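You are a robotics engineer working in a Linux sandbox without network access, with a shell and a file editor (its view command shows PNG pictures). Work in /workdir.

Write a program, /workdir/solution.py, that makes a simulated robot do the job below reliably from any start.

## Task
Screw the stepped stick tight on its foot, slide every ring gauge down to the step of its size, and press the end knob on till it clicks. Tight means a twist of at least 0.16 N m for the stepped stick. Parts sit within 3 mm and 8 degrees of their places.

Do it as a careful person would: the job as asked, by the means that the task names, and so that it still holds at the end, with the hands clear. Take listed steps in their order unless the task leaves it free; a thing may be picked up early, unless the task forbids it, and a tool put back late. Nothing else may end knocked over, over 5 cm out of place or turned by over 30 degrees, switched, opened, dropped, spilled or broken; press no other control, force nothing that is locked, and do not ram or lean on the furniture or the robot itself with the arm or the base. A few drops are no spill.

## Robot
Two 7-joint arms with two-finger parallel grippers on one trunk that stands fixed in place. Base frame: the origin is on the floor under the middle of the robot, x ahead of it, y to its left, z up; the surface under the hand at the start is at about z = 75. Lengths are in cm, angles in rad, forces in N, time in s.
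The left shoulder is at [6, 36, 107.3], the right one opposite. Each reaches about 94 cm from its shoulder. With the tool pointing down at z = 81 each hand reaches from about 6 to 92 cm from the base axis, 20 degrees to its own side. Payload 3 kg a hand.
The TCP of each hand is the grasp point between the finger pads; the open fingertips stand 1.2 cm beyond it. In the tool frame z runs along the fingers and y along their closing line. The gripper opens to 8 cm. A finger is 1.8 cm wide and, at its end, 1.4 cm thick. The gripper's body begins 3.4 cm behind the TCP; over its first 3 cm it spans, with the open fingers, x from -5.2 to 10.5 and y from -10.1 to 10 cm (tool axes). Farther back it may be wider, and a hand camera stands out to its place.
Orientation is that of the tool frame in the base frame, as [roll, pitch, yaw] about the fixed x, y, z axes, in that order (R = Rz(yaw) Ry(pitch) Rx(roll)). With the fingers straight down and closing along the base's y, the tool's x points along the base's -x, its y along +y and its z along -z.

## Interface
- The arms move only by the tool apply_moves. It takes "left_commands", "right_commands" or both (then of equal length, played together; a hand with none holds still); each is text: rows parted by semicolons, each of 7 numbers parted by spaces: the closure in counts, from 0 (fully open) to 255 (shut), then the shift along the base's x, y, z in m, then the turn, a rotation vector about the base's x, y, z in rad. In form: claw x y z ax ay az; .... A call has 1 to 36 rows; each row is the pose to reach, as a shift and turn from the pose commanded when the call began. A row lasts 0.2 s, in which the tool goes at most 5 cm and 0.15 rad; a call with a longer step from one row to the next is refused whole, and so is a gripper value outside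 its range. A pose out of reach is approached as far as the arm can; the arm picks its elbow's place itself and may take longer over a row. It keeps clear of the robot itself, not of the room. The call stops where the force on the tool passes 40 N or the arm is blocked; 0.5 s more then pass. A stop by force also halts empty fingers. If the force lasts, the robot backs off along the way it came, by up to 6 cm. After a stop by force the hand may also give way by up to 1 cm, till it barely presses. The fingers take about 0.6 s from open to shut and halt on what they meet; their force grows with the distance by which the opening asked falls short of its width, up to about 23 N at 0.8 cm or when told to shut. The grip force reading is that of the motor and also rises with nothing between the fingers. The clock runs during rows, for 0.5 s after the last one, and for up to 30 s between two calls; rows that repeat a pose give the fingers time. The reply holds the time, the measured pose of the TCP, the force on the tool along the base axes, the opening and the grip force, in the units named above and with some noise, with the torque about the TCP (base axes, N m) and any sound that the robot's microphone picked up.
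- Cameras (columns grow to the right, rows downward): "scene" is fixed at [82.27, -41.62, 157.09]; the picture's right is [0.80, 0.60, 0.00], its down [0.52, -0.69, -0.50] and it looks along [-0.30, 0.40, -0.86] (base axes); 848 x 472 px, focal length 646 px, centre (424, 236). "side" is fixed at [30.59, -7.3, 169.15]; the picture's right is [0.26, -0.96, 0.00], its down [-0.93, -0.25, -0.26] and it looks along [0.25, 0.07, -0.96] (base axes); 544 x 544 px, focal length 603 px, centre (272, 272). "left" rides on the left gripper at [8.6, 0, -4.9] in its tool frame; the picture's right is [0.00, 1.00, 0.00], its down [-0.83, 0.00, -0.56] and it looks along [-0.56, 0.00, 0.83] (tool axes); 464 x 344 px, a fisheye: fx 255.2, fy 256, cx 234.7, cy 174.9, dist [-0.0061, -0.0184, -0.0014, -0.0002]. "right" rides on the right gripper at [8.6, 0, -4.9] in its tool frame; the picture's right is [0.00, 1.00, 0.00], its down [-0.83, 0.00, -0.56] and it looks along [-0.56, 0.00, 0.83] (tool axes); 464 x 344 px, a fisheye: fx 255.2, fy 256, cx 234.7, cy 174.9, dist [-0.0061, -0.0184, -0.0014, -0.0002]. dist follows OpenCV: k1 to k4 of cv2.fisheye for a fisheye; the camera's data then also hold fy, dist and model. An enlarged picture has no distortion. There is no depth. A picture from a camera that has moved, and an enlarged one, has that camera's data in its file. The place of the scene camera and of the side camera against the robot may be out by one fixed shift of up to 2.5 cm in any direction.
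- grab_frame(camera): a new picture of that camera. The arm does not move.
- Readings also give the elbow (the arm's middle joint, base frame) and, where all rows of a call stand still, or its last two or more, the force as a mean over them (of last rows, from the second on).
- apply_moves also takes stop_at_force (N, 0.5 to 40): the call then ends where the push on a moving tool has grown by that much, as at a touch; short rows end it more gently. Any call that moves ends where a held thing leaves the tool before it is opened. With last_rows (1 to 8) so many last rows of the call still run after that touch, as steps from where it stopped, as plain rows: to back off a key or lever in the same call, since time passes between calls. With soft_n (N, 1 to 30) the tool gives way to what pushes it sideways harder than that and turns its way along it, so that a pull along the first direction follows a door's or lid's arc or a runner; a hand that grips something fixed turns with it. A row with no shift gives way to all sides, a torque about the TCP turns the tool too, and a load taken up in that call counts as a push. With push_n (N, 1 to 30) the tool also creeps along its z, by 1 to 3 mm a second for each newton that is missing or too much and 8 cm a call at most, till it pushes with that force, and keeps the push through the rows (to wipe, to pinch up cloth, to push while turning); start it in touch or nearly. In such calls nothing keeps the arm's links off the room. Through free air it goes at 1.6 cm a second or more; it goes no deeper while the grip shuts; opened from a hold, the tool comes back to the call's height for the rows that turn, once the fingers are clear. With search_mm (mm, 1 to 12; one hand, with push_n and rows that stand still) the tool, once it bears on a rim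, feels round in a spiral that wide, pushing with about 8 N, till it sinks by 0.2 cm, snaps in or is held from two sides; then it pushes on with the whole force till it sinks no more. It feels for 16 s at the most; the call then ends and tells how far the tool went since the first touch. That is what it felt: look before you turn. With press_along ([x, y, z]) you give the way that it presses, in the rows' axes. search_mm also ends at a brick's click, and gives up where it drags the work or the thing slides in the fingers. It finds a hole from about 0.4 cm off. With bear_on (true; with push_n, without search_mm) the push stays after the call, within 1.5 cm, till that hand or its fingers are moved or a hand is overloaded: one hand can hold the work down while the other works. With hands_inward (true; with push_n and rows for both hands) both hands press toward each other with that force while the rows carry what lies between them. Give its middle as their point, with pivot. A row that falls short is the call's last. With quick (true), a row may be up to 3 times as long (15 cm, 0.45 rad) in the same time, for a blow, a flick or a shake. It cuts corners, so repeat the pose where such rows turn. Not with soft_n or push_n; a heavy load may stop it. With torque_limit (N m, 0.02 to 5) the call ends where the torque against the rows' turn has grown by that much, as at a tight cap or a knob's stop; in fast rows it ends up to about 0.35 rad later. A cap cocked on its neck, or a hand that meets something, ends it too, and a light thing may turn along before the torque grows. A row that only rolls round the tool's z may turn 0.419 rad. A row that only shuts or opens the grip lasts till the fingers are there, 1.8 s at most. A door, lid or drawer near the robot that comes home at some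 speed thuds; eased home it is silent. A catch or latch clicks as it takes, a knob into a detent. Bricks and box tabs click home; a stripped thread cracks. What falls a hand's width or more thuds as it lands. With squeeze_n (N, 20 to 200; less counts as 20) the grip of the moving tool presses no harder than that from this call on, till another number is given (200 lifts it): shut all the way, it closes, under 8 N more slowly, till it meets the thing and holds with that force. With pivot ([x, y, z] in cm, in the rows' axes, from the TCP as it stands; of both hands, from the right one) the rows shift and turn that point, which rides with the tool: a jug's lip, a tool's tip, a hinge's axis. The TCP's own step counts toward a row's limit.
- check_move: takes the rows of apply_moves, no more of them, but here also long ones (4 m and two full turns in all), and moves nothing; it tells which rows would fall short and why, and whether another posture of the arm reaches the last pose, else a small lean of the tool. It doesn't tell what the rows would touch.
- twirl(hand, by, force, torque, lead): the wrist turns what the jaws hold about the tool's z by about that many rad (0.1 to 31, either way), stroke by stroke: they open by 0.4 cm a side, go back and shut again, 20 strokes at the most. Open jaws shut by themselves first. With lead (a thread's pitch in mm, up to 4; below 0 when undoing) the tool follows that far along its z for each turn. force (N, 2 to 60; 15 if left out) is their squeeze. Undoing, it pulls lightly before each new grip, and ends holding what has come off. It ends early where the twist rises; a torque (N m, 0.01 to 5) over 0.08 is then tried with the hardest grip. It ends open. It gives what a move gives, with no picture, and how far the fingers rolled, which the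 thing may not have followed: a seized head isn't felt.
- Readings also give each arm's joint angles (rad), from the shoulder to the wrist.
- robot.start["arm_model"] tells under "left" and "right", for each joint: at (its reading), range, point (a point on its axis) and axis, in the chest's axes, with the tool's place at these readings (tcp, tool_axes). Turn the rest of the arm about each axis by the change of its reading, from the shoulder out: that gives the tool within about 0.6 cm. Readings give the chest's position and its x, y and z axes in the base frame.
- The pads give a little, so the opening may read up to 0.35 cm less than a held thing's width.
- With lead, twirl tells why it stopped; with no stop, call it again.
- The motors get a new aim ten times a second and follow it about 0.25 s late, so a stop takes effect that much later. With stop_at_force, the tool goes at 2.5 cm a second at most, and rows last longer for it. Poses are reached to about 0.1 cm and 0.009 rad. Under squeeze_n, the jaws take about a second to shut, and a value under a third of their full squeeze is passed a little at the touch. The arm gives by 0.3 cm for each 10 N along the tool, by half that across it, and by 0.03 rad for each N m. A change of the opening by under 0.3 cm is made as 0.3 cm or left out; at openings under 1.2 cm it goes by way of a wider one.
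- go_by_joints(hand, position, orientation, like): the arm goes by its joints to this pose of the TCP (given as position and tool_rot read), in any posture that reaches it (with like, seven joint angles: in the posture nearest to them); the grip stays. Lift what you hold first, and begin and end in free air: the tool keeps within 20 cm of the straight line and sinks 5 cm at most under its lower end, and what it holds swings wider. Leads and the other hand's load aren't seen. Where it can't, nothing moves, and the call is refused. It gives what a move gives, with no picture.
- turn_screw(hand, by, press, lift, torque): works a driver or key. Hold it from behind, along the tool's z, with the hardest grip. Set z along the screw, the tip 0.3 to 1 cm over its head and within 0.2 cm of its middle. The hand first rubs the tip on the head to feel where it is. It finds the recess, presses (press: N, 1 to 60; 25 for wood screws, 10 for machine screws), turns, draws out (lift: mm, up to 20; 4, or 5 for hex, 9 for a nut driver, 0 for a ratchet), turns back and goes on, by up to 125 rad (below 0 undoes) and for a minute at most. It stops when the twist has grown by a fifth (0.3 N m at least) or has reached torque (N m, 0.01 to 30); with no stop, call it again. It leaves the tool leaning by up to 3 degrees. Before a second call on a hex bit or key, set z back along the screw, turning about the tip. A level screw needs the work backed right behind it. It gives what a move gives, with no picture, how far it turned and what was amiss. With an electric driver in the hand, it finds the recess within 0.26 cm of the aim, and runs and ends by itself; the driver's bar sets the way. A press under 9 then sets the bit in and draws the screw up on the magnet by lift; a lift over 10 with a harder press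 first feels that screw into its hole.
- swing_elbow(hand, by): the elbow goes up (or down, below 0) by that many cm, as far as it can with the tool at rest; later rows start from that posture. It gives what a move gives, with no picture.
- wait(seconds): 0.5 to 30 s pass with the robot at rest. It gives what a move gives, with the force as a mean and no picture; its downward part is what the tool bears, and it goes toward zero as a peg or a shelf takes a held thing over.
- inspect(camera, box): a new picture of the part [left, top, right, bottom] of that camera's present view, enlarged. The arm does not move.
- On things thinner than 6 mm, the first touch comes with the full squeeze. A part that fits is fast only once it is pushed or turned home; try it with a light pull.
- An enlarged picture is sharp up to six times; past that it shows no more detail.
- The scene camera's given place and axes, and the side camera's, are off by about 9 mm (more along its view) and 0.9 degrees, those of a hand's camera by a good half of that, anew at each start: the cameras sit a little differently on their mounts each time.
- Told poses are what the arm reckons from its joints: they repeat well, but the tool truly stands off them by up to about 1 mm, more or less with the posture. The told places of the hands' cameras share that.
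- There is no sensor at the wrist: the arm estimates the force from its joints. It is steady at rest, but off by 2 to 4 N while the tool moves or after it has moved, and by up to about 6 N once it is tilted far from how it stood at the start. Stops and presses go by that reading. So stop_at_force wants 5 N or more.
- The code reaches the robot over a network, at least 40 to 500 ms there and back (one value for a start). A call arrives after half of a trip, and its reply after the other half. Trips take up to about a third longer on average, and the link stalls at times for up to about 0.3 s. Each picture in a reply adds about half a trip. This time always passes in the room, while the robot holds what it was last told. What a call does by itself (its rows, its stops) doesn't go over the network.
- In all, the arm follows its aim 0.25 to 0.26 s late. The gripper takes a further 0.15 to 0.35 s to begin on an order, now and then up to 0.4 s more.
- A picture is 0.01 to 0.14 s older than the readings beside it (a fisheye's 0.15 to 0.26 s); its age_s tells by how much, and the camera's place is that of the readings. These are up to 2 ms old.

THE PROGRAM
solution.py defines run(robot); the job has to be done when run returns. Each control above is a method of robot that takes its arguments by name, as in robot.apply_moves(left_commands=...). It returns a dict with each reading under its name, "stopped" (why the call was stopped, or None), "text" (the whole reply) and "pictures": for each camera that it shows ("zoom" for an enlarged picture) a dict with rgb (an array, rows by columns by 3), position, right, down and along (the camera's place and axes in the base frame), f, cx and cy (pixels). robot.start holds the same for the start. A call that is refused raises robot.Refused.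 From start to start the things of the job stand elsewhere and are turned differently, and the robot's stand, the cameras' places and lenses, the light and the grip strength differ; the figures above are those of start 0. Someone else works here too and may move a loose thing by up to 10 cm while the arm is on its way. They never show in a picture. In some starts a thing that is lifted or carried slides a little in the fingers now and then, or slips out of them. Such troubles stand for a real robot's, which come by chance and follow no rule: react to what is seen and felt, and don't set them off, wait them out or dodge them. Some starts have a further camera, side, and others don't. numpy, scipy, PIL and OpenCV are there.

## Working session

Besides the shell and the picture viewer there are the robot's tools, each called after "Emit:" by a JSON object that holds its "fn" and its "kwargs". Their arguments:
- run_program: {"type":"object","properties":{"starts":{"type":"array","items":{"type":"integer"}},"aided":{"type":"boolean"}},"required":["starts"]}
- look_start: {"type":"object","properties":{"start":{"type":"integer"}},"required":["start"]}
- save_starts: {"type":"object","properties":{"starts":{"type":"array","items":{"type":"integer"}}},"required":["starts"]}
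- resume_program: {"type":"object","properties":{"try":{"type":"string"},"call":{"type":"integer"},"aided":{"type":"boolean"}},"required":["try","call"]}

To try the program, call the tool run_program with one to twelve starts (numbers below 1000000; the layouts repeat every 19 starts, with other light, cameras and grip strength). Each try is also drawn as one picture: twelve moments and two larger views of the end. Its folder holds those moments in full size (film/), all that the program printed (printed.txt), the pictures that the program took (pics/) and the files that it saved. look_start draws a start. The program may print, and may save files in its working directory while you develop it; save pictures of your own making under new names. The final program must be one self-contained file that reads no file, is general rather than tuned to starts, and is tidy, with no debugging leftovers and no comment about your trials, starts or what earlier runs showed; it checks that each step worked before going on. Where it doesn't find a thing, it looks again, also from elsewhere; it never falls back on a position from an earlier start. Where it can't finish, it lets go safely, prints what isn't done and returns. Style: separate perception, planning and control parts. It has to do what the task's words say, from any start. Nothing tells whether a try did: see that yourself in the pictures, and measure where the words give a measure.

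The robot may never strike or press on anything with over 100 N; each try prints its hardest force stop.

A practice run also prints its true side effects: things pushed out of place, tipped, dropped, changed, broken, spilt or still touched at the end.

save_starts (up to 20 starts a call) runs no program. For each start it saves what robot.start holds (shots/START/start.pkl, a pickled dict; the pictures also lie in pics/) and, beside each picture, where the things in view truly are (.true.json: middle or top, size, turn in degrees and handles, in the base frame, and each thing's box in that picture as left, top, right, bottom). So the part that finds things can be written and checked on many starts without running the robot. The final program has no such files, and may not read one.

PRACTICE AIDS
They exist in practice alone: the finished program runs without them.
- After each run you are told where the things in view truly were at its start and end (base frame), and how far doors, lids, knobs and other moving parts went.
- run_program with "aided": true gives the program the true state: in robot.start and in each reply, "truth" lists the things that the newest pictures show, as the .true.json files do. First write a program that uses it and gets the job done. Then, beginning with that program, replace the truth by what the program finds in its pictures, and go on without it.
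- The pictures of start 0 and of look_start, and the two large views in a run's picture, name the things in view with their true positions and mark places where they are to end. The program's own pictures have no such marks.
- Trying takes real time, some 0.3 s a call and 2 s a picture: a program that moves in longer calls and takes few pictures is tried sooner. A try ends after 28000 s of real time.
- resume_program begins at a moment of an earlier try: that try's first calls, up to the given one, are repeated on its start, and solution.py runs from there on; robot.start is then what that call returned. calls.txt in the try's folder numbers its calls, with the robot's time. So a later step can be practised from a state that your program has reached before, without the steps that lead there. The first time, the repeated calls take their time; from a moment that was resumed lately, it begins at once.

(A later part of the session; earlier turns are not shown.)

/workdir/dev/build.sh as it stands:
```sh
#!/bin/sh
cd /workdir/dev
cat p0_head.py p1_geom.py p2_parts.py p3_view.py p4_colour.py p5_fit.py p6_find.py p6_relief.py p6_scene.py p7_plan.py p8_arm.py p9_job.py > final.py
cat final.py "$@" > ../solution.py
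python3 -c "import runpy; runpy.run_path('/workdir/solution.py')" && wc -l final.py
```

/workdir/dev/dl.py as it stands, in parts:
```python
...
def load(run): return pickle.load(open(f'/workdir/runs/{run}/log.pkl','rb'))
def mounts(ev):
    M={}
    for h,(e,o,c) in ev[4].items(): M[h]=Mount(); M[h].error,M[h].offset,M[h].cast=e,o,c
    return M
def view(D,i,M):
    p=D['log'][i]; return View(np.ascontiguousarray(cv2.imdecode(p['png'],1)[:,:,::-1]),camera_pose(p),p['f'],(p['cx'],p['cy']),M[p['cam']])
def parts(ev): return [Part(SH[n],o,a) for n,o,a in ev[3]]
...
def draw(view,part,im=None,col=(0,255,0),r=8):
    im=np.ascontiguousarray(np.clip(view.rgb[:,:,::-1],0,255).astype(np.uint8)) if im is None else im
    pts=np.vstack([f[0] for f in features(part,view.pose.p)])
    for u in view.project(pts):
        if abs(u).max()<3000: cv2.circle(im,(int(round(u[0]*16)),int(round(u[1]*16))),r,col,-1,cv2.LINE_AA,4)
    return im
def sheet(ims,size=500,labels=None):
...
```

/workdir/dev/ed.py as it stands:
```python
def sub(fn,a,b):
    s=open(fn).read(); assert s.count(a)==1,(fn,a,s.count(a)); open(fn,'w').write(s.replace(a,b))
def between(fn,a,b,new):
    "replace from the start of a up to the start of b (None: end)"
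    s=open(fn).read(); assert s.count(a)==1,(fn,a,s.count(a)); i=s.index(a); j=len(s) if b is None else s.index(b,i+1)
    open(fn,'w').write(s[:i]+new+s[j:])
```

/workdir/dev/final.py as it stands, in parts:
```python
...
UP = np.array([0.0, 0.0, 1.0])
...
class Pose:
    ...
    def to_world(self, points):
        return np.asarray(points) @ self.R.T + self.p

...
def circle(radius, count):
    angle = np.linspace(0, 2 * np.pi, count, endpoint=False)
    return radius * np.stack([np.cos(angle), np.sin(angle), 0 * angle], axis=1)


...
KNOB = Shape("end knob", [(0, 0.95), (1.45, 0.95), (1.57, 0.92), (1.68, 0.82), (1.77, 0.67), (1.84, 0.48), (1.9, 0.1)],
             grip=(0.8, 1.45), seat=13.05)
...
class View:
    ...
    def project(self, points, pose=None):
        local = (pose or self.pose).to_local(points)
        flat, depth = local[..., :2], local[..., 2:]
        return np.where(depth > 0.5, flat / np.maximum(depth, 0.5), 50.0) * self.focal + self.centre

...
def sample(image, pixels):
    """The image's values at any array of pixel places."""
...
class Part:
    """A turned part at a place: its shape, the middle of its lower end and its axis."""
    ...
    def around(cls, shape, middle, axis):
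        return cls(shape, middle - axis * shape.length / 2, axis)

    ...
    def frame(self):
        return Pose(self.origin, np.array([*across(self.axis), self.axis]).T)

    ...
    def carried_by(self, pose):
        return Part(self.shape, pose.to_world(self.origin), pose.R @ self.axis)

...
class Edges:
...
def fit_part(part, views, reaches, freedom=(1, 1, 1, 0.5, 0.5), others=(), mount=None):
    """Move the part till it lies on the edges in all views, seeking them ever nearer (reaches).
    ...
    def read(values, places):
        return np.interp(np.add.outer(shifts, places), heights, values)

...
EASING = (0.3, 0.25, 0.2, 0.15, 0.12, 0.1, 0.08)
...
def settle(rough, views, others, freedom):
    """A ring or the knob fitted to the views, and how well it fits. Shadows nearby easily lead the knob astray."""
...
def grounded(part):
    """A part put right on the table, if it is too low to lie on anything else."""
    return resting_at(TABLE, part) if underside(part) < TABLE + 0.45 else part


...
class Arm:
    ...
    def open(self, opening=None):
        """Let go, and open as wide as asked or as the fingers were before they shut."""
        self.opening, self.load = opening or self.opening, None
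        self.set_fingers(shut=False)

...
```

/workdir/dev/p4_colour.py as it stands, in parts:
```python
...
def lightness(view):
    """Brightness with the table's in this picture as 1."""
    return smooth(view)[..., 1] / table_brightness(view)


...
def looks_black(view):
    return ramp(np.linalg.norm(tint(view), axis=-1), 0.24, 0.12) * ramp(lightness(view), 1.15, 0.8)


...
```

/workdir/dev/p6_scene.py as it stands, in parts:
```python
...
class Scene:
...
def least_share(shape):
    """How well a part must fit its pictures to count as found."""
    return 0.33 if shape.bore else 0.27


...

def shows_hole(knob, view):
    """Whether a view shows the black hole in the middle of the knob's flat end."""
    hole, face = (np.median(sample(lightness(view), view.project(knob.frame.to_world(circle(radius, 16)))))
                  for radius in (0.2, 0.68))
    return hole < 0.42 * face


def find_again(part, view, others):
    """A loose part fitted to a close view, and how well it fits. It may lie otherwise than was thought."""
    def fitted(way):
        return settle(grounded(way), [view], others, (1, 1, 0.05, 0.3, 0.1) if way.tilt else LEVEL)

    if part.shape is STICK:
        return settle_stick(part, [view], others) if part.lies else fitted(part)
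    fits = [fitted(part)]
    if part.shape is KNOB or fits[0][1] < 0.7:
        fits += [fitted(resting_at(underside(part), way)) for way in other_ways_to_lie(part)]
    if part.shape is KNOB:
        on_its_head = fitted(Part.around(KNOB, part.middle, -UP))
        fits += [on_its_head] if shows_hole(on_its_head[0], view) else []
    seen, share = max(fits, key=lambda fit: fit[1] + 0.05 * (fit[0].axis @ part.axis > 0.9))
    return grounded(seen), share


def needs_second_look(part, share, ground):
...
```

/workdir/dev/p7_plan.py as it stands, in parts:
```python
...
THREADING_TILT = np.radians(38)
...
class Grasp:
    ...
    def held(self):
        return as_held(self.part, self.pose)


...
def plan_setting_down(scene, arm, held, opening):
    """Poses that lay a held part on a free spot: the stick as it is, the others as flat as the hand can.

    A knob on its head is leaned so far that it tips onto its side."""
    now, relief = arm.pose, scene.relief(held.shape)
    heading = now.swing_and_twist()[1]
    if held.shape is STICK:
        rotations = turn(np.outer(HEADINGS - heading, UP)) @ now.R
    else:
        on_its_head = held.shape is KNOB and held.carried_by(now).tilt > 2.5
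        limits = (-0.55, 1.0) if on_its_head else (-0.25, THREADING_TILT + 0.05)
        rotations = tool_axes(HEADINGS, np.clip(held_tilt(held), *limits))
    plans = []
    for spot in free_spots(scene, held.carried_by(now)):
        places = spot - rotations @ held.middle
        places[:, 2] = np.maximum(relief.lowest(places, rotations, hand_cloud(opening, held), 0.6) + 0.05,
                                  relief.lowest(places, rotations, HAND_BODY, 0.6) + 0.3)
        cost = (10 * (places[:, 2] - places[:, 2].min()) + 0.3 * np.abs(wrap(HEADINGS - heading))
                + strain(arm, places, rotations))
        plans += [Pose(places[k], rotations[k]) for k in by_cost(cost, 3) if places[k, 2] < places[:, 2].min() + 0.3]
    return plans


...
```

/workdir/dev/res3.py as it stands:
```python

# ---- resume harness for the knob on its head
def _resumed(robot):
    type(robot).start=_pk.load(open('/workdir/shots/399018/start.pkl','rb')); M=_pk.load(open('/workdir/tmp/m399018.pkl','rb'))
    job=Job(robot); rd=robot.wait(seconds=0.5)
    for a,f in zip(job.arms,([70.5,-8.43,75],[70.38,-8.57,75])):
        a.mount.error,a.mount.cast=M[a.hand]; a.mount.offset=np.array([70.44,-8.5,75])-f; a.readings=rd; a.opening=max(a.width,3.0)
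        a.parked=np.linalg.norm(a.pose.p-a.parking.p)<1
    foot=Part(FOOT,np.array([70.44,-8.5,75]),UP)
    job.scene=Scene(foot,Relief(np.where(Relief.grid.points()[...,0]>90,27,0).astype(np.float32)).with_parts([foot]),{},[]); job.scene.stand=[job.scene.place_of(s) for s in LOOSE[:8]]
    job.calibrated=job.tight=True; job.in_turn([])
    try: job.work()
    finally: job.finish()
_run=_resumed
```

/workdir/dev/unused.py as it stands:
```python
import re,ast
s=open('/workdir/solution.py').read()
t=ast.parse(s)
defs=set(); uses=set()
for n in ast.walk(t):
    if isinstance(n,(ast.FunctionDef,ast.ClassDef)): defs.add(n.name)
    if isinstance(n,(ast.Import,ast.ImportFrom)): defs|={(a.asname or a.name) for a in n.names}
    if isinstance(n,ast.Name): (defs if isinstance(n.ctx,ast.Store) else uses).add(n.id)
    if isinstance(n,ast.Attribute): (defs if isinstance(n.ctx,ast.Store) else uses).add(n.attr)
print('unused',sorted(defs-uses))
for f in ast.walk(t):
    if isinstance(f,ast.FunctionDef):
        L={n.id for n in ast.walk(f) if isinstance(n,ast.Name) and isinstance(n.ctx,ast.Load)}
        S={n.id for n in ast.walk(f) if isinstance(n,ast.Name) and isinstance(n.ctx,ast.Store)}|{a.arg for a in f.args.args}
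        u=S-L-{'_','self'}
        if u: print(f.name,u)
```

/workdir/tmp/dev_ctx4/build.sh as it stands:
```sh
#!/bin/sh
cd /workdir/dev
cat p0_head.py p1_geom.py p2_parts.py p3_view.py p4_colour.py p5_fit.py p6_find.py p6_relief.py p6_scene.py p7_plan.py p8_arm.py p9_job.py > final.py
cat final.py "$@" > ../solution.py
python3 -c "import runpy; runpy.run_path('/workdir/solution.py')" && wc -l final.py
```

```bash
cd /workdir/dev; cp candidate_D.py ../solution.py; R=$(ls ../runs | tail -1); echo $R; cat ../runs/$R/trace.txt | cut -c1-200
```

```text
076_start399018
  976 #1 survey 
  980 #5    find_on_stick p0 end kn 0.06 over -0.61
 1027 #35    read_scene p18 foot [70.44 -8.5  75.  ] end  [58.3 -2.4 76. ] 0 MISSING []
 1027 #35 put_on_knob 
 1064 #43    find_again p19 end kn 0.88 moved[0.09 0.38 1.9 ] tilt 178.5
 1064 #43    take None
 1064 #43 put_on_knob 
 1064 #43 put_aside end knob
 1073 #47    find_again p20 end kn 0.69 moved[-0.26 -0.01 -1.9 ] tilt 0.0
 1073 #47    take None
 1073 #47 put_on_knob 
 1081 #51    find_again p21 end kn 0.88 moved[0.27 0.02 1.9 ] tilt 177.9
 1081 #51    take None
 1081 #51 put_on_knob 
 1081 #51 put_aside end knob
 1091 #55    find_again p22 end kn 0.67 moved[-0.27 -0.   -1.9 ] tilt 0.0
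 1091 #55    take None
 1091 #55 put_on_knob 
 1099 #59    find_again p23 end kn 0.86 moved[ 0.22 -0.01  1.9 ] tilt 178.5
 1099 #59    take None
 1099 #59 put_on_knob 
 1099 #59 put_aside end knob
 1109 #63    find_again p24 end kn 0.66 moved[-0.2   0.03 -1.9 ] tilt 0.0
 1109 #63    take None
 1109 #63 put_on_knob 
 1117 #67    find_again p25 end kn 0.84 moved[ 0.2  -0.04  1.9 ] tilt 178.6
 1117 #67    take None
 1117 #67 put_on_knob 
 1117 #67 put_aside end knob
 1126 #71    find_again p26 end kn 0.69 moved[-0.2  -0.01 -1.9 ] tilt 0.0
 1126 #71    take None
 1126 #71 put_on_knob 
 1135 #75    find_again p27 end kn 0.86 moved[0.2 0.  1.9] tilt 178.7
 1135 #75    take None
 1135 #75 put_on_knob 
 1135 #75 put_aside end knob
 1144 #79    find_again p28 end kn 0.69 moved[-0.19 -0.02 -1.9 ] tilt 0.0
 1144 #79    take None
 1144 #79 put_on_knob 
 1152 #83    find_again p29 end kn 0.86 moved[0.23 0.03 1.9 ] tilt 178.3
 1152 #83    take None
 1152 #83 put_on_knob 
 1152 #83 put_aside end knob
 1162 #87    find_again p30 end kn 0.64 moved[-0.27 -0.04 -1.9 ] tilt 0.0
 1162 #87    take None
 1162 #87 put_on_knob 
 1170 #91    find_again p31 end kn 0.88 moved[0.26 0.05 1.9 ] tilt 178.5
 1170 #91    take None
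 1170 #91 put_on_knob 
 1170 #91 put_aside end knob
 1180 #95    find_again p32 end kn 0.62 moved[-0.26 -0.02 -1.9 ] tilt 0.0
 1180 #95    take None
 1180 #95 put_on_knob 
 1188 #99    find_again p33 end kn 0.88 moved[0.26 0.02 1.9 ] tilt 178.4
 1188 #99    take None
 1188 #99 put_on_knob 
 1188 #99 put_aside end knob
 1197 #103    find_again p34 end kn 0.62 moved[-0.26 -0.03 -1.9 ] tilt 0.0
 1197 #103    take None
 1197 #103 put_on_knob 
 1206 #107    find_again p35 end kn 0.87 moved[0.24 0.   1.9 ] tilt 178.7
 1206 #107    take None
 1206 #107 put_on_knob 
 1206 #107 put_aside end knob
 1215 #111    find_again p36 end kn 0.61 moved[-0.23 -0.02 -1.9 ] tilt 0.0
 1215 #111    take None
 1215 #111 put_on_knob 
 1223 #115    find_again p37 end kn 0.87 moved[0.2  0.02 1.9 ] tilt 178.6
 1223 #115    take None
 1223 #115 put_on_knob 
 1223 #115 put_aside end knob
 1232 #119    find_again p38 end kn 0.64 moved[-0.22 -0.   -1.9 ] tilt 0.0
 1232 #119    take None
 1232 #119 put_on_knob 
 1241 #123    find_again p39 end kn 0.89 moved[0.25 0.   1.9 ] tilt 178.1
 1241 #123    take None
 1241 #123 put_on_knob 
 1241 #123 put_aside end knob
 1250 #127    find_again p40 end kn 0.62 moved[-0.24 -0.02 -1.9 ] tilt 0.0
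 1250 #127    take None
 1250 #127 put_on_knob 
 1258 #131    find_again p41 end kn 0.87 moved[0.22 0.04 1.9 ] tilt 178.3
 1258 #131    take None
 1258 #131 put_on_knob 
 1258 #131 put_aside end knob
 1268 #135    find_again p42 end kn 0.62 moved[-0.22 -0.01 -1.9 ] tilt 0.0
 1268 #135    take None
 1268 #135 put_on_knob 
 1276 #139    find_again p43 end kn 0.86 moved[ 0.22 -0.    1.9 ] tilt 178.5
 1276 #139    take None
 1276 #139 put_on_knob 
 1276 #139 put_aside end knob
 1286 #143    find_again p44 end kn 0.65 moved[-0.23 -0.   -1.9 ] tilt 0.0
 1286 #143    take None
 1286 #143 put_on_knob 
 1294 #147    find_again p45 end kn 0.86 moved[0.23 0.03 1.9 ] tilt 178.5
 1294 #147    take None
 1294 #147 put_on_knob 
 1294 #147 put_aside end knob
 1304 #151    find_again p46 end kn 0.70 moved[-0.21 -0.   -1.9 ] tilt 0.0
 1304 #151    take None
 1304 #151 put_on_knob 
 1312 #155    find_again p47 end kn 0.88 moved[ 0.23 -0.04  1.9 ] tilt 178.5
 1312 #155    take None
 1312 #155 put_on_knob 
 1312 #155 put_aside end knob
 1322 #159    find_again p48 end kn 0.67 moved[-0.24  0.02 -1.9 ] tilt 0.0
 1322 #159    take None
 1322 #159 put_on_knob 
 1330 #163    find_again p49 end kn 0.87 moved[ 0.23 -0.    1.9 ] tilt 178.7
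 1330 #163    take None
 1330 #163 put_on_knob 
 1330 #163 put_aside end knob
 1340 #167    find_again p50 end kn 0.68 moved[-0.2   0.02 -1.9 ] tilt 0.0
 1340 #167    take None
 1340 #167 put_on_knob 
 1348 #171    find_again p51 end kn 0.86 moved[ 0.22 -0.02  1.9 ] tilt 178.4
 1348 #171    take None
 1348 #171 put_on_knob 
 1348 #171 put_aside end knob
 1357 #175    find_again p52 end kn 0.62 moved[-0.25 -0.01 -1.9 ] tilt 0.0
 1357 #175    take None
 1357 #175 put_on_knob 
 1366 #179    find_again p53 end kn 0.85 moved[0.25 0.02 1.9 ] tilt 178.3
 1366 #179    take None
 1366 #179 put_on_knob 
 1366 #179 put_aside end knob
 1375 #183    find_again p54 end kn 0.64 moved[-0.23 -0.03 -1.9 ] tilt 0.0
 1375 #183    take None
 1375 #183 put_on_knob 
 1383 #187    find_again p55 end kn 0.86 moved[0.23 0.03 1.9 ] tilt 178.6
 1383 #187    take None
 1383 #187 put_on_knob 
 1383 #187 put_aside end knob
 1392 #191    find_again p56 end kn 0.64 moved[-0.25 -0.04 -1.9 ] tilt 0.0
 1392 #191    take None
 1392 #191 put_on_knob 
 1400 #195    find_again p57 end kn 0.86 moved[0.22 0.03 1.9 ] tilt 178.7
 1400 #195    take None
 1400 #195 put_on_knob 
 1400 #195 put_aside end knob
 1409 #199    find_again p58 end kn 0.66 moved[-0.22  0.01 -1.9 ] tilt 0.0
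 1409 #199    take None
 1409 #199 put_on_knob 
 1418 #203    find_again p59 end kn 0.88 moved[ 0.26 -0.01  1.9 ] tilt 178.2
 1418 #203    take None
 1418 #203 put_on_knob 
 1418 #203 put_aside end knob
 1427 #207    find_again p60 end kn 0.69 moved[-0.24  0.01 -1.9 ] tilt 0.0
 1427 #207    take None
 1427 #207 put_on_knob 
 1435 #211    find_again p61 end kn 0.85 moved[ 0.22 -0.01  1.9 ] tilt 178.6
 1435 #211    take None
 1435 #211 put_on_knob 
 1435 #211 put_aside end knob
 1444 #215    find_again p62 end kn 0.64 moved[-0.23 -0.02 -1.9 ] tilt 0.0
 1444 #215    take None
 1444 #215 put_on_knob 
 1452 #219    find_again p63 end kn 0.87 moved[0.23 0.04 1.9 ] tilt 178.4
 1452 #219    take None
 1452 #219 put_on_knob 
 1452 #219 put_aside end knob
 1462 #223    find_again p64 end kn 0.64 moved[-0.22  0.01 -1.9 ] tilt 0.0
 1462 #223    take None
 1462 #223 put_on_knob 
 1470 #227    find_again p65 end kn 0.87 moved[ 0.2  -0.05  1.9 ] tilt 178.7
 1470 #227    take None
 1470 #227 put_on_knob 
 1470 #227 put_aside end knob
 1479 #231    find_again p66 end kn 0.65 moved[-0.19  0.03 -1.9 ] tilt 0.0
 1479 #231    take None
 1479 #231 put_on_knob 
 1488 #235    find_again p67 end kn 0.87 moved[0.22 0.   1.9 ] tilt 178.6
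 1488 #235    take None
 1488 #235 put_on_knob 
 1488 #235 put_aside end knob
 1497 #239    find_again p68 end kn 0.67 moved[-0.23  0.   -1.9 ] tilt 0.0
 1497 #239    take None
 1497 #239 put_on_knob 
 1505 #243    find_again p69 end kn 0.86 moved[ 0.24 -0.    1.9 ] tilt 178.6
 1505 #243    take None
 1505 #243 put_on_knob 
 1505 #243 put_aside end knob
 1515 #247    find_again p70 end kn 0.61 moved[-0.24 -0.01 -1.9 ] tilt 0.0
 1515 #247    take None
 1515 #247 put_on_knob 
 1523 #251    find_again p71 end kn 0.88 moved[0.2 0.  1.9] tilt 178.6
 1523 #251    take None
 1523 #251 put_on_knob 
 1523 #251 put_aside end knob
 1532 #255    find_again p72 end kn 0.63 moved[-0.21 -0.04 -1.9 ] tilt 0.0
 1532 #255    take None
 1532 #255 put_on_knob 
 1541 #259    find_again p73 end kn 0.88 moved[0.23 0.04 1.9 ] tilt 178.2
 1541 #259    take None
 1541 #259 put_on_knob 
 1541 #259 put_aside end knob
 1550 #263    find_again p74 end kn 0.60 moved[-0.22 -0.02 -1.9 ] tilt 0.0
 1550 #263    take None
 1550 #263 put_on_knob 
 1558 #267    find_again p75 end kn 0.87 moved[0.24 0.01 1.9 ] tilt 178.4
 1558 #267    take None
 1558 #267 put_on_knob 
 1558 #267 put_aside end knob
 1568 #271    find_again p76 end kn 0.66 moved[-0.24  0.01 -1.9 ] tilt 0.0
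 1568 #271    take None
 1568 #271 put_on_knob 
 1576 #275    find_again p77 end kn 0.86 moved[0.24 0.   1.9 ] tilt 178.5
 1576 #275    take None
 1576 #275 put_on_knob 
 1576 #275 put_aside end knob
 1585 #279    find_again p78 end kn 0.60 moved[-0.26 -0.02 -1.9 ] tilt 0.0
 1585 #279    take None
 1585 #279 put_on_knob 
 1593 #283    find_again p79 end kn 0.87 moved[0.24 0.03 1.9 ] tilt 178.5
 1593 #283    take None
 1593 #283 put_on_knob 
 1593 #283 put_aside end knob
 1602 #287    find_again p80 end kn 0.58 moved[-0.26 -0.04 -1.9 ] tilt 0.0
 1602 #287    take None
 1602 #287 put_on_knob 
 1611 #291    find_again p81 end kn 0.85 moved[0.23 0.03 1.9 ] tilt 178.5
 1611 #291    take None
 1611 #291 put_on_knob 
 1611 #291 put_aside end knob
 1620 #295    find_again p82 end kn 0.68 moved[-0.2 -0.  -1.9] tilt 0.0
 1620 #295    take None
 1620 #295 put_on_knob 
 1628 #299    find_again p83 end kn 0.85 moved[ 0.22 -0.    1.9 ] tilt 178.6
 1628 #299    take None
 1628 #299 put_on_knob 
 1628 #299 put_aside end knob
 1637 #303    find_again p84 end kn 0.63 moved[-0.23 -0.01 -1.9 ] tilt 0.0
 1637 #303    take None
 1637 #303 put_on_knob 
 1646 #307    find_again p85 end kn 0.87 moved[0.25 0.01 1.9 ] tilt 178.1
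 1646 #307    take None
 1646 #307 put_on_knob 
 1646 #307 put_aside end knob
 1655 #311    find_again p86 end kn 0.65 moved[-0.26 -0.04 -1.9 ] tilt 0.0
 1655 #311    take None
 1655 #311 put_on_knob 
 1663 #315    find_again p87 end kn 0.86 moved[0.23 0.05 1.9 ] tilt 178.6
 1663 #315    take None
 1663 #315 put_on_knob 
 1663 #315 put_aside end knob
 1672 #319    find_again p88 end kn 0.59 moved[-0.2  -0.04 -1.9 ] tilt 0.0
 1672 #319    take None
 1672 #319 put_on_knob 
 1680 #323    find_again p89 end kn 0.87 moved[0.21 0.02 1.9 ] tilt 178.4
 1680 #323    take None
 1680 #323 put_on_knob 
 1680 #323 put_aside end knob
 1689 #327    find_again p90 end kn 0.62 moved[-0.22  0.01 -1.9 ] tilt 0.0
 1689 #327    take None
 1689 #327 put_on_knob 
 1698 #331    find_again p91 end kn 0.85 moved[0.23 0.02 1.9 ] tilt 178.6
 1698 #331    take None
 1698 #331 put_on_knob 
 1698 #331 put_aside end knob
 1706 #335    find_again p92 end kn 0.63 moved[-0.25 -0.04 -1.9 ] tilt 0.0
 1706 #335    take None
 1706 #335 put_on_knob 
 1714 #339    find_again p93 end kn 0.86 moved[0.26 0.01 1.9 ] tilt 178.3
 1714 #339    take None
 1714 #339 put_on_knob 
 1714 #339 put_aside end knob
 1723 #343    find_again p94 end kn 0.66 moved[-0.25  0.02 -1.9 ] tilt 0.0
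 1723 #343    take None
 1723 #343 put_on_knob 
 1732 #347    find_again p95 end kn 0.87 moved[ 0.25 -0.    1.9 ] tilt 178.7
 1732 #347    take None
 1732 #347 put_on_knob 
 1732 #347 put_aside end knob
 1740 #351    find_again p96 end kn 0.66 moved[-0.23 -0.01 -1.9 ] tilt 0.0
 1740 #351    take None
 1740 #351 put_on_knob 
 1749 #355    find_again p97 end kn 0.88 moved[0.23 0.01 1.9 ] tilt 178.4
 1749 #355    take None
 1749 #355 put_on_knob 
 1749 #355 put_aside end knob
 1758 #359    find_again p98 end kn 0.66 moved[-0.27 -0.01 -1.9 ] tilt 0.0
 1758 #359    take None
 1758 #359 put_on_knob 
 1766 #363    find_again p99 end kn 0.86 moved[0.27 0.01 1.9 ] tilt 178.4
 1766 #363    take None
 1766 #363 put_on_knob 
 1766 #363 put_aside end knob
 1775 #367    find_again p100 end kn 0.63 moved[-0.22 -0.03 -1.9 ] tilt 0.0
 1775 #367    take None
 1775 #367 put_on_knob 
 1783 #371    find_again p101 end kn 0.85 moved[0.21 0.04 1.9 ] tilt 178.4
 1783 #371    take None
 1783 #371 put_on_knob 
 1783 #371 put_aside end knob
 1792 #375    find_again p102 end kn 0.62 moved[-0.22 -0.03 -1.9 ] tilt 0.0
 1792 #375    take None
 1792 #375 put_on_knob 
 1800 #379    find_again p103 end kn 0.86 moved[0.23 0.03 1.9 ] tilt 178.1
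 1800 #379    take None
 1800 #379 put_on_knob 
 1800 #379 put_aside end knob
 1809 #383    find_again p104 end kn 0.67 moved[-0.23 -0.02 -1.9 ] tilt 0.0
 1809 #383    take None
 1809 #383 put_on_knob 
 1818 #387    find_again p105 end kn 0.86 moved[ 0.23 -0.01  1.9 ] tilt 178.4
 1818 #387    take None
 1818 #387 put_on_knob 
 1818 #387 put_aside end knob
 1826 #391    find_again p106 end kn 0.66 moved[-0.25 -0.01 -1.9 ] tilt 0.0
 1826 #391    take None
 1826 #391 put_on_knob 
 1834 #395    find_again p107 end kn 0.86 moved[0.26 0.03 1.9 ] tilt 178.4
 1834 #395    take None
 1834 #395 recover 
Not done: putting on the end knob, pressing the end knob till it clicks.
 1853 #402 END pics 108 cpu 216 elbow ymax 39 ymin -38 zmin 125
```

```bash
cd /workdir/dev; cat > n6.py <<'E'
exec(open('dl.py').read())
D=load('076_start399018'); ims=[]; lab=[]
def hole(knob,view): return [float(np.median(sample(lightness(view),view.project(knob.frame.to_world(circle(r,16)))))) for r in (0.2,0.68)]
for ev in [e for e in D['ev'] if e[0]=='find_again'][:8]:
    v=view(D,ev[1]-1,mounts(ev)); was,now=parts(ev)[0],parts(ev)[-1]
    f=settle(grounded(Part.around(KNOB,was.middle,-UP)),[v],[],(1,1,0.05,0.3,0.1))
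    raw=fit_part(Part.around(KNOB,was.middle,-UP),[v],EASING,(1,1,0.05,0.3,0.1))
    top=f[0].middle+0.8*UP+circle(0.45,8)
    print(ev[1]-1,'%.2f raw %.2f'%(f[1],raw[1]),f[0].middle,f[0].axis,np.round(hole(f[0],v),2),'black',sample(looks_black(v),v.project(top)))
    ims.append(draw(v,f[0]))
sheet(ims[:4],370)
E
python3 n6.py; grep -n "def looks_black" -A5 p4_colour.py; grep -n "def looks_dark" -A5 p4_colour.py
```

```text
19 0.82 raw 0.87 [58.32 -2.02 75.93] [-0.03 -0.01 -1.  ] [0.03 0.5 ] black [1.   1.   1.   1.   0.55 1.   1.   1.  ]
20 0.49 raw 0.53 [58.27 -2.01 75.95] [ 0.    0.03 -1.  ] [0.3  0.82] black [0.72 0.85 0.89 1.   1.   1.   1.   0.72]
21 0.84 raw 0.88 [58.32 -2.02 75.94] [-0.04 -0.01 -1.  ] [0.04 0.5 ] black [1.   1.   1.   1.   0.62 1.   1.   1.  ]
22 0.49 raw 0.57 [58.28 -2.01 75.95] [-0.    0.02 -1.  ] [0.26 0.76] black [0.69 0.78 0.99 1.   1.   1.   1.   0.76]
23 0.85 raw 0.85 [58.29 -2.03 75.94] [-0.02 -0.   -1.  ] [0.04 0.5 ] black [1. 1. 1. 1. 1. 1. 1. 1.]
24 0.46 raw 0.53 [58.3  -2.   75.95] [ 0.    0.01 -1.  ] [0.21 0.78] black [0.69 0.79 0.91 1.   1.   1.   0.99 0.76]
25 0.85 raw 0.84 [58.29 -2.03 75.94] [-0.03 -0.01 -1.  ] [0.04 0.5 ] black [1. 1. 1. 1. 1. 1. 1. 1.]
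26 0.52 raw 0.57 [58.29 -2.   75.95] [-0.02  0.05 -1.  ] [0.27 0.8 ] black [0.71 0.87 0.9  1.   1.   1.   1.   0.77]
82:def looks_black(view):
83-    return ramp(np.linalg.norm(tint(view), axis=-1), 0.24, 0.12) * ramp(lightness(view), 1.15, 0.8)
84-
85-
86-@once_per_view
87-def looks_metal(view):
76:def looks_dark(view):
77-    dull = ramp(np.linalg.norm(tint(view), axis=-1), 0.5, 0.4)
78-    return np.maximum(greyness(view) * ramp(lightness(view), 1.5, 1.1), dull * ramp(lightness(view), 0.55, 0.35))
79-
80-
81-@once_per_view
```

View /workdir/tmp/sheet.png

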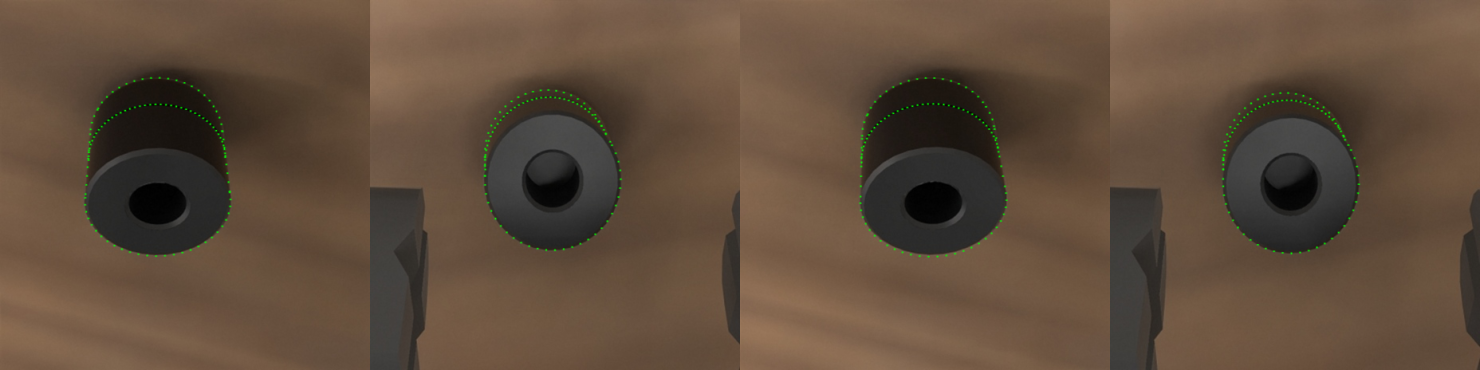

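```bash
cd /workdir/dev; python3 - <<'E'
from ed import *
sub('p6_scene.py','''    if part.shape is KNOB:
        on_its_head = fitted(Part.around(KNOB, part.middle, -UP))
        fits += [on_its_head] if shows_hole(on_its_head[0], view) else []
''','')
sub('p6_scene.py','''    fits = [fitted(part)]
    if part.shape is KNOB or''','''    if part.shape is KNOB:
        # Its outline hardly tells whether it stands on its head; its hole does.
        turned, share = fitted(Part.around(KNOB, part.middle, -UP))
        if share > least_share(KNOB) and (is_on_its_head(part) or shows_hole(turned, view)):
            return grounded(turned), share
    fits = [fitted(part)]
    if part.shape is KNOB or''')
sub('p6_scene.py','''def shows_hole(knob, view):''','''def is_on_its_head(part):
    return part.shape is KNOB and part.tilt > 2.5


def shows_hole(knob, view):''')
sub('p7_plan.py','''        on_its_head = held.shape is KNOB and held.carried_by(now).tilt > 2.5
        limits = (-0.55, 1.0) if on_its_head else (-0.25, THREADING_TILT + 0.05)
''','''        limits = (-0.55, 1.0) if is_on_its_head(held.carried_by(now)) else (-0.25, THREADING_TILT + 0.05)
''')
E
cat > n7.py <<'E'
exec(open('dl.py').read())
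D=load('076_start399018'); k=None
for ev in [e for e in D['ev'] if e[0]=='find_again'][:6]:
    v=view(D,ev[1]-1,mounts(ev)); k,s=find_again(k or parts(ev)[0],v,[]); u=find_again(Part.around(KNOB,k.middle,UP),v,[])[0]
    print(k.middle,'%.0f %.2f'%(np.degrees(k.tilt),s),'from upright %.0f'%np.degrees(u.tilt))
E
python3 n7.py; echo 'MOST_STEPS=9' >> res3.py; ./build.sh wrap.py res3.py
```

```text
[58.32 -2.02 75.95] 178 0.82 from upright 178
[58.24 -2.04 75.95] 177 0.52 from upright 179
[58.32 -2.02 75.95] 178 0.84 from upright 178
[58.28 -2.04 75.95] 180 0.49 from upright 179
[58.29 -2.03 75.95] 178 0.86 from upright 179
[58.3  -2.   75.95] 179 0.46 from upright 179
2379 final.py
```

Emit:
{"fn": "resume_program", "kwargs": {"try": "073_start399018", "call": 395}}

```text
start 399018: the program ran to its end; ended at 1236 s after 121 calls; force stops 0; side effects: none; picture: runs/077_start399018/film.png
truly, at the start (base frame, cm): blue ring gauge middle [52.9, -27.1, 75.4], turned 31.0 degrees; orange ring gauge middle [79.5, 1.6, 75.4], turned 4.0 degrees; green ring gauge middle [65.3, -16.9, 76.4], turned 29.0 degrees; purple ring gauge middle [59.1, -5.3, 75.4], turned -164.0 degrees; yellow ring gauge middle [75.4, -31.8, 76.4], turned -156.0 degrees; red ring gauge middle [64.6, -0.4, 75.4], turned 105.0 degrees; teal ring gauge middle [72.8, -40.8, 75.4], turned -94.0 degrees; stepped stick middle [74.0, -7.7, 77.2], turned -38.0 degrees; end knob middle [67.6, -5.6, 76.9], turned 27.0 degrees; stick board middle [68.5, 8.5, 76.0], turned -90.0 degrees; crucible carriage middle [60.0, 28.0, 75.9], turned -93.0 degrees; crucible middle [69.6, 28.3, 76.8], turned -80.0 degrees; gauge board middle [71.4, -24.1, 75.8], turned -98.0 degrees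; flask cradle middle [60.0, 36.5, 76.3], turned -86.0 degrees; plaster flask middle [69.5, 37.0, 78.3], turned -90.0 degrees
truly, at the end (base frame, cm): blue ring gauge middle [70.5, -8.5, 78.9], turned -39.0 degrees; orange ring gauge middle [70.5, -8.5, 80.4], turned 2.0 degrees; green ring gauge middle [70.5, -8.5, 82.0], turned 46.0 degrees; purple ring gauge middle [70.5, -8.5, 83.6], turned 130.0 degrees; yellow ring gauge middle [70.5, -8.5, 85.2], turned 156.0 degrees; red ring gauge middle [70.5, -8.5, 86.8], turned 144.0 degrees; teal ring gauge middle [70.5, -8.5, 88.4], turned -115.0 degrees; stepped stick middle [70.5, -8.5, 83.6], turned 174.0 degrees; end knob middle [70.5, -8.5, 90.6], turned 69.0 degrees
Setback: the end knob is not where it was.
Done: the stick is tight, and the rings and the knob are on.
```

```bash
cd /workdir/dev; cp candidate_D.py ../solution.py; R=$(ls ../runs | tail -1); echo $R; head -50 ../runs/$R/trace.txt | cut -c1-200
```

```text
077_start399018
  976 #1 survey 
  980 #5    find_on_stick p0 end kn 0.07 over -0.62
 1027 #35    read_scene p18 foot [70.44 -8.5  75.  ] end  [58.4 -2.1 76.1] 10 MISSING []
 1027 #35 put_on_knob 
 1067 #43    find_again p19 end kn 0.90 moved[0.02 0.15 1.73] tilt 178.9
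 1067 #43    take None
 1067 #43 put_on_knob 
 1067 #43 put_aside end knob
 1076 #47    find_again p20 end kn 0.52 moved[-0.04 -0.    0.  ] tilt 177.7
 1083 #50    take right h-11 t-141 c6.7 w1.81 z76.62
 1094 #54      down 1.99 of 2.00  F [ 0.9 -1.3  0.6] over -12.15
 1098 #57    find_again p21 end kn 0.00 moved[ 0.   -0.08  0.  ] tilt 0.0
Setback: the end knob is not where it was.
 1098 #57 recover 
 1104 #60 survey 
 1111 #64    find_on_stick p22 end kn 0.08 over -0.56
 1160 #94    read_scene p39 foot [70.44 -8.5  75.  ] end  [58.2 -5.1 76. ] 0 MISSING []
 1160 #94 put_on_knob 
 1194 #102    find_again p40 end kn 0.89 moved[-0.05  0.17  0.  ] tilt 0.0
 1203 #105    take right h20 t0 c0.2 w1.83 z76.44
 1210 #110    find_in_hand p41 end kn 0.81 moved[-0.04 -0.01  0.04] tilt 0.3
 1210 #110    axis_as_seen p41 [-0.03  0.03  0.  ]
 1214 #112      down 0.75 of 0.76  F [0.7 0.8 1. ] over 1.26
 1217 #113     apply_moves stopped in row 2 (right hand): it sank and bears again, or is held from two sides; the commanded pose is now the measured one ['heard: snap']
 1217 #113    feel_down ['the right tool went since the first touch: [-0.09, -0.05, -0.79]', 'stopped in row 2 (right hand): it sank and bears again, or is held from two sides; the commanded pose is n
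 1229 #118    find_on_stick p42 end kn 0.76 over 0.01
Done: the stick is tight, and the rings and the knob are on.
 1236 #121 END pics 43 cpu 39 elbow ymax 39 ymin -40 zmin 122
```

```bash
cd /workdir/dev; ./build.sh; cp ../solution.py candidate_E.py; md5sum ../solution.py; python3 unused.py; awk 'length>120' ../solution.py | wc -l; diff candidate_D.py candidate_E.py
```

```text
2379 final.py
e9b30cd33c40c5145c1907492e80db3b  ../solution.py
unused ['_', '__init__', 'run']
step_strength {'shape'}
groove_strength {'shape'}
0
1233a1234,1244
> def is_on_its_head(part):
>     return part.shape is KNOB and part.tilt > 2.5
> 
> 
> def shows_hole(knob, view):
>     """Whether a view shows the black hole in the middle of the knob's flat end."""
>     hole, face = (np.median(sample(lightness(view), view.project(knob.frame.to_world(circle(radius, 16)))))
>                   for radius in (0.2, 0.68))
>     return hole < 0.42 * face
> 
> 
1240a1252,1256
>     if part.shape is KNOB:
>         # Its outline hardly tells whether it stands on its head; its hole does.
>         turned, share = fitted(Part.around(KNOB, part.middle, -UP))
>         if share > least_share(KNOB) and (is_on_its_head(part) or shows_hole(turned, view)):
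>             return grounded(turned), share
1642c1658,1660
<     """Poses that lay a held part on a free spot: the stick as it is, the others as flat as the hand can."""
---
>     """Poses that lay a held part on a free spot: the stick as it is, the others as flat as the hand can.
> 
>     A knob on its head is leaned so far that it tips onto its side."""
1648c1666,1667
<         rotations = tool_axes(HEADINGS, np.clip(held_tilt(held), -0.25, THREADING_TILT + 0.05))
---
>         limits = (-0.55, 1.0) if is_on_its_head(held.carried_by(now)) else (-0.25, THREADING_TILT + 0.05)
>         rotations = tool_axes(HEADINGS, np.clip(held_tilt(held), *limits))
1652c1671,1672
<         places[:, 2] = relief.lowest(places, rotations, hand_cloud(opening, held), 0.6) + 0.05
---
>         places[:, 2] = np.maximum(relief.lowest(places, rotations, hand_cloud(opening, held), 0.6) + 0.05,
>                                   relief.lowest(places, rotations, HAND_BODY, 0.6) + 0.3)
```

Emit:
{"fn": "run_program", "kwargs": {"starts": [418001,418003,418004,418007]}}

```text
start 418001: the program ran to its end; ended at 838 s after 374 calls; force stops 0; side effects: none; picture: runs/078_start418001/film.png
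truly, at the start (base frame, cm): blue ring gauge middle [69.0, 5.2, 76.4], turned -167.0 degrees; orange ring gauge middle [49.8, 16.7, 75.4], turned -151.0 degrees; green ring gauge middle [76.4, 19.1, 75.4], turned -10.0 degrees; purple ring gauge middle [76.3, -9.0, 75.4], turned -153.0 degrees; yellow ring gauge middle [79.6, -19.8, 75.4], turned -141.0 degrees; red ring gauge middle [77.4, 13.6, 75.4], turned 155.0 degrees; teal ring gauge middle [65.2, -25.5, 75.4], turned -172.0 degrees; stepped stick middle [62.1, 12.2, 76.2], turned -85.0 degrees; end knob middle [50.2, 29.9, 75.9], turned 27.0 degrees; stick board middle [63.5, 23.5, 76.0], turned -90.0 degrees; gauge board middle [63.5, -10.5, 75.8], turned -90.0 degrees; crucible carriage middle [55.0, 43.0, 75.9], turned -93.0 degrees; crucible middle [64.6, 43.3, 76.8], turned -80.0 degrees; flask cradle middle [55.0, 51.5, 76.3], turned -86.0 degrees; plaster flask middle [64.5, 52.0, 78.3], turned -90.0 degrees; flask chock middle [64.5, 52.0, 76.2], turned -90.0 degrees
truly, at the end (base frame, cm): blue ring gauge middle [65.5, 6.5, 78.9], turned -177.0 degrees; orange ring gauge middle [65.5, 6.5, 80.4], turned -66.0 degrees; green ring gauge middle [65.5, 6.5, 82.0], turned -16.0 degrees; purple ring gauge middle [65.5, 6.5, 83.6], turned -113.0 degrees; yellow ring gauge middle [65.5, 6.5, 85.2], turned -111.0 degrees; red ring gauge middle [65.5, 6.5, 86.8], turned 135.0 degrees; teal ring gauge middle [65.5, 6.5, 88.4], turned 152.0 degrees; stepped stick middle [65.5, 6.5, 83.6], turned -27.0 degrees; end knob middle [65.5, 6.5, 90.6], turned 6.0 degrees; crucible carriage middle [55.0, 43.0, 75.9], turned -93.0 degrees
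Done: the stick is tight, and the rings and the knob are on.

start 418003: the program ran to its end; ended at 818 s after 384 calls; force stops 0; side effects: none; picture: runs/078_start418003/film.png
truly, at the start (base frame, cm): blue ring gauge middle [65.6, 1.0, 76.0], turned -89.0 degrees; orange ring gauge middle [50.6, 6.8, 75.4], turned 139.0 degrees; green ring gauge middle [74.0, -10.3, 75.4], turned 50.0 degrees; purple ring gauge middle [70.8, -23.0, 75.4], turned -9.0 degrees; yellow ring gauge middle [45.8, -22.4, 75.4], turned -166.0 degrees; red ring gauge middle [62.3, -14.6, 76.4], turned -27.0 degrees; teal ring gauge middle [44.6, -4.5, 75.4], turned -148.0 degrees; stepped stick middle [69.2, 14.0, 76.7], turned -29.0 degrees; end knob middle [72.9, 2.6, 75.9], turned 128.0 degrees; stick board middle [60.3, 18.3, 76.0], turned -94.0 degrees; gauge board middle [63.5, -10.5, 75.8], turned -90.0 degrees; crucible carriage middle [55.0, 43.0, 75.9], turned -93.0 degrees; crucible middle [64.6, 43.3, 76.8], turned -80.0 degrees; gauge leaflet middle [88.1, 9.6, 88.3], turned -91.0 degrees; plaster flask middle [64.5, 52.0, 78.3], turned -90.0 degrees; flask cradle middle [55.0, 51.5, 76.3], turned -86.0 degrees
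truly, at the end (base frame, cm): blue ring gauge middle [65.5, 6.5, 78.9], turned -66.0 degrees; orange ring gauge middle [65.5, 6.5, 80.4], turned 130.0 degrees; green ring gauge middle [65.5, 6.5, 82.0], turned 91.0 degrees; purple ring gauge middle [65.5, 6.5, 83.6], turned -38.0 degrees; yellow ring gauge middle [65.5, 6.5, 85.2], turned 114.0 degrees; red ring gauge middle [65.5, 6.5, 86.8], turned -87.0 degrees; teal ring gauge middle [65.5, 6.5, 88.4], turned -118.0 degrees; stepped stick middle [65.5, 6.5, 83.6], turned -30.0 degrees; end knob middle [65.5, 6.5, 90.6], turned -88.0 degrees; crucible carriage middle [55.0, 43.0, 75.9], turned -93.0 degrees
Done: the stick is tight, and the rings and the knob are on.

start 418004: the program ran to its end; ended at 780 s after 351 calls; force stops 0; side effects: none; picture: runs/078_start418004/film.png
truly, at the start (base frame, cm): blue ring gauge middle [76.5, -25.4, 75.4], turned -108.0 degrees; orange ring gauge middle [72.9, 3.2, 75.4], turned -57.0 degrees; green ring gauge middle [56.3, -3.9, 75.4], turned -48.0 degrees; purple ring gauge middle [42.5, -16.4, 75.4], turned 128.0 degrees; yellow ring gauge middle [75.8, 12.6, 75.4], turned -158.0 degrees; red ring gauge middle [74.7, -6.8, 75.4], turned -106.0 degrees; teal ring gauge middle [76.5, -1.4, 75.4], turned 79.0 degrees; stepped stick middle [53.0, 5.0, 76.2], turned 111.0 degrees; end knob middle [59.0, 21.8, 75.9], turned -175.0 degrees; gauge board middle [63.5, -20.5, 75.8], turned -90.0 degrees; crucible carriage middle [55.0, 33.0, 75.9], turned -93.0 degrees; stick board middle [64.3, 14.2, 76.0], turned -87.0 degrees; crucible middle [64.6, 33.3, 76.8], turned -80.0 degrees; flask cradle middle [55.0, 41.5, 76.3], turned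 -86.0 degrees; plaster flask middle [64.5, 42.0, 78.3], turned -90.0 degrees; flask chock middle [64.5, 42.0, 76.2], turned -90.0 degrees
truly, at the end (base frame, cm): blue ring gauge middle [65.5, -3.5, 78.9], turned -158.0 degrees; orange ring gauge middle [65.5, -3.5, 80.4], turned 13.0 degrees; green ring gauge middle [65.5, -3.5, 82.0], turned -41.0 degrees; purple ring gauge middle [65.5, -3.5, 83.6], turned -172.0 degrees; yellow ring gauge middle [65.5, -3.5, 85.2], turned 167.0 degrees; red ring gauge middle [65.5, -3.5, 86.8], turned -109.0 degrees; teal ring gauge middle [65.5, -3.5, 88.4], turned 86.0 degrees; stepped stick middle [65.5, -3.5, 83.6], turned -12.0 degrees; end knob middle [65.5, -3.5, 90.6], turned -86.0 degrees; flask cradle middle [55.0, 41.5, 76.3], turned -86.0 degrees; crucible carriage middle [55.0, 33.0, 75.9], turned -93.0 degrees
Done: the stick is tight, and the rings and the knob are on.

start 418007: the program ran to its end; ended at 778 s after 367 calls; force stops 0; side effects: none; picture: runs/078_start418007/film.png
truly, at the start (base frame, cm): blue ring gauge middle [71.7, 12.6, 75.4], turned 51.0 degrees; orange ring gauge middle [48.4, 0.7, 75.4], turned 58.0 degrees; green ring gauge middle [52.2, 13.1, 75.4], turned 25.0 degrees; purple ring gauge middle [73.2, -6.9, 76.1], turned -59.0 degrees; yellow ring gauge middle [57.4, 14.8, 75.4], turned -48.0 degrees; red ring gauge middle [56.5, 1.6, 75.4], turned 24.0 degrees; teal ring gauge middle [57.1, -16.0, 76.4], turned 95.0 degrees; stepped stick middle [68.2, 28.4, 76.7], turned 151.0 degrees; end knob middle [75.1, 0.1, 75.9], turned 75.0 degrees; stick board middle [64.1, 23.5, 76.0], turned -96.0 degrees; crucible middle [64.6, 43.3, 76.8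], turned -80.0 degrees; gauge board middle [64.4, -10.9, 75.8], turned -92.0 degrees; crucible carriage middle [55.0, 43.0, 75.9], turned -93.0 degrees; gauge leaflet middle [89.8, 19.8, 88.3], turned -93.0 degrees; plaster flask middle [64.5, 52.0, 78.3], turned -90.0 degrees; flask chock middle [64.5, 52.0, 76.2], turned -90.0 degrees
truly, at the end (base frame, cm): blue ring gauge middle [65.5, 6.5, 78.9], turned 143.0 degrees; orange ring gauge middle [65.5, 6.5, 80.4], turned 58.0 degrees; green ring gauge middle [65.5, 6.5, 82.0], turned -5.0 degrees; purple ring gauge middle [65.5, 6.5, 83.6], turned -37.0 degrees; yellow ring gauge middle [65.5, 6.5, 85.2], turned 21.0 degrees; red ring gauge middle [65.5, 6.5, 86.8], turned 15.0 degrees; teal ring gauge middle [65.5, 6.5, 88.4], turned 135.0 degrees; stepped stick middle [65.5, 6.5, 83.6], turned -30.0 degrees; end knob middle [65.5, 6.5, 90.6], turned 85.0 degrees; crucible carriage middle [55.0, 43.0, 75.9], turned -93.0 degrees
Done: the stick is tight, and the rings and the knob are on.
```

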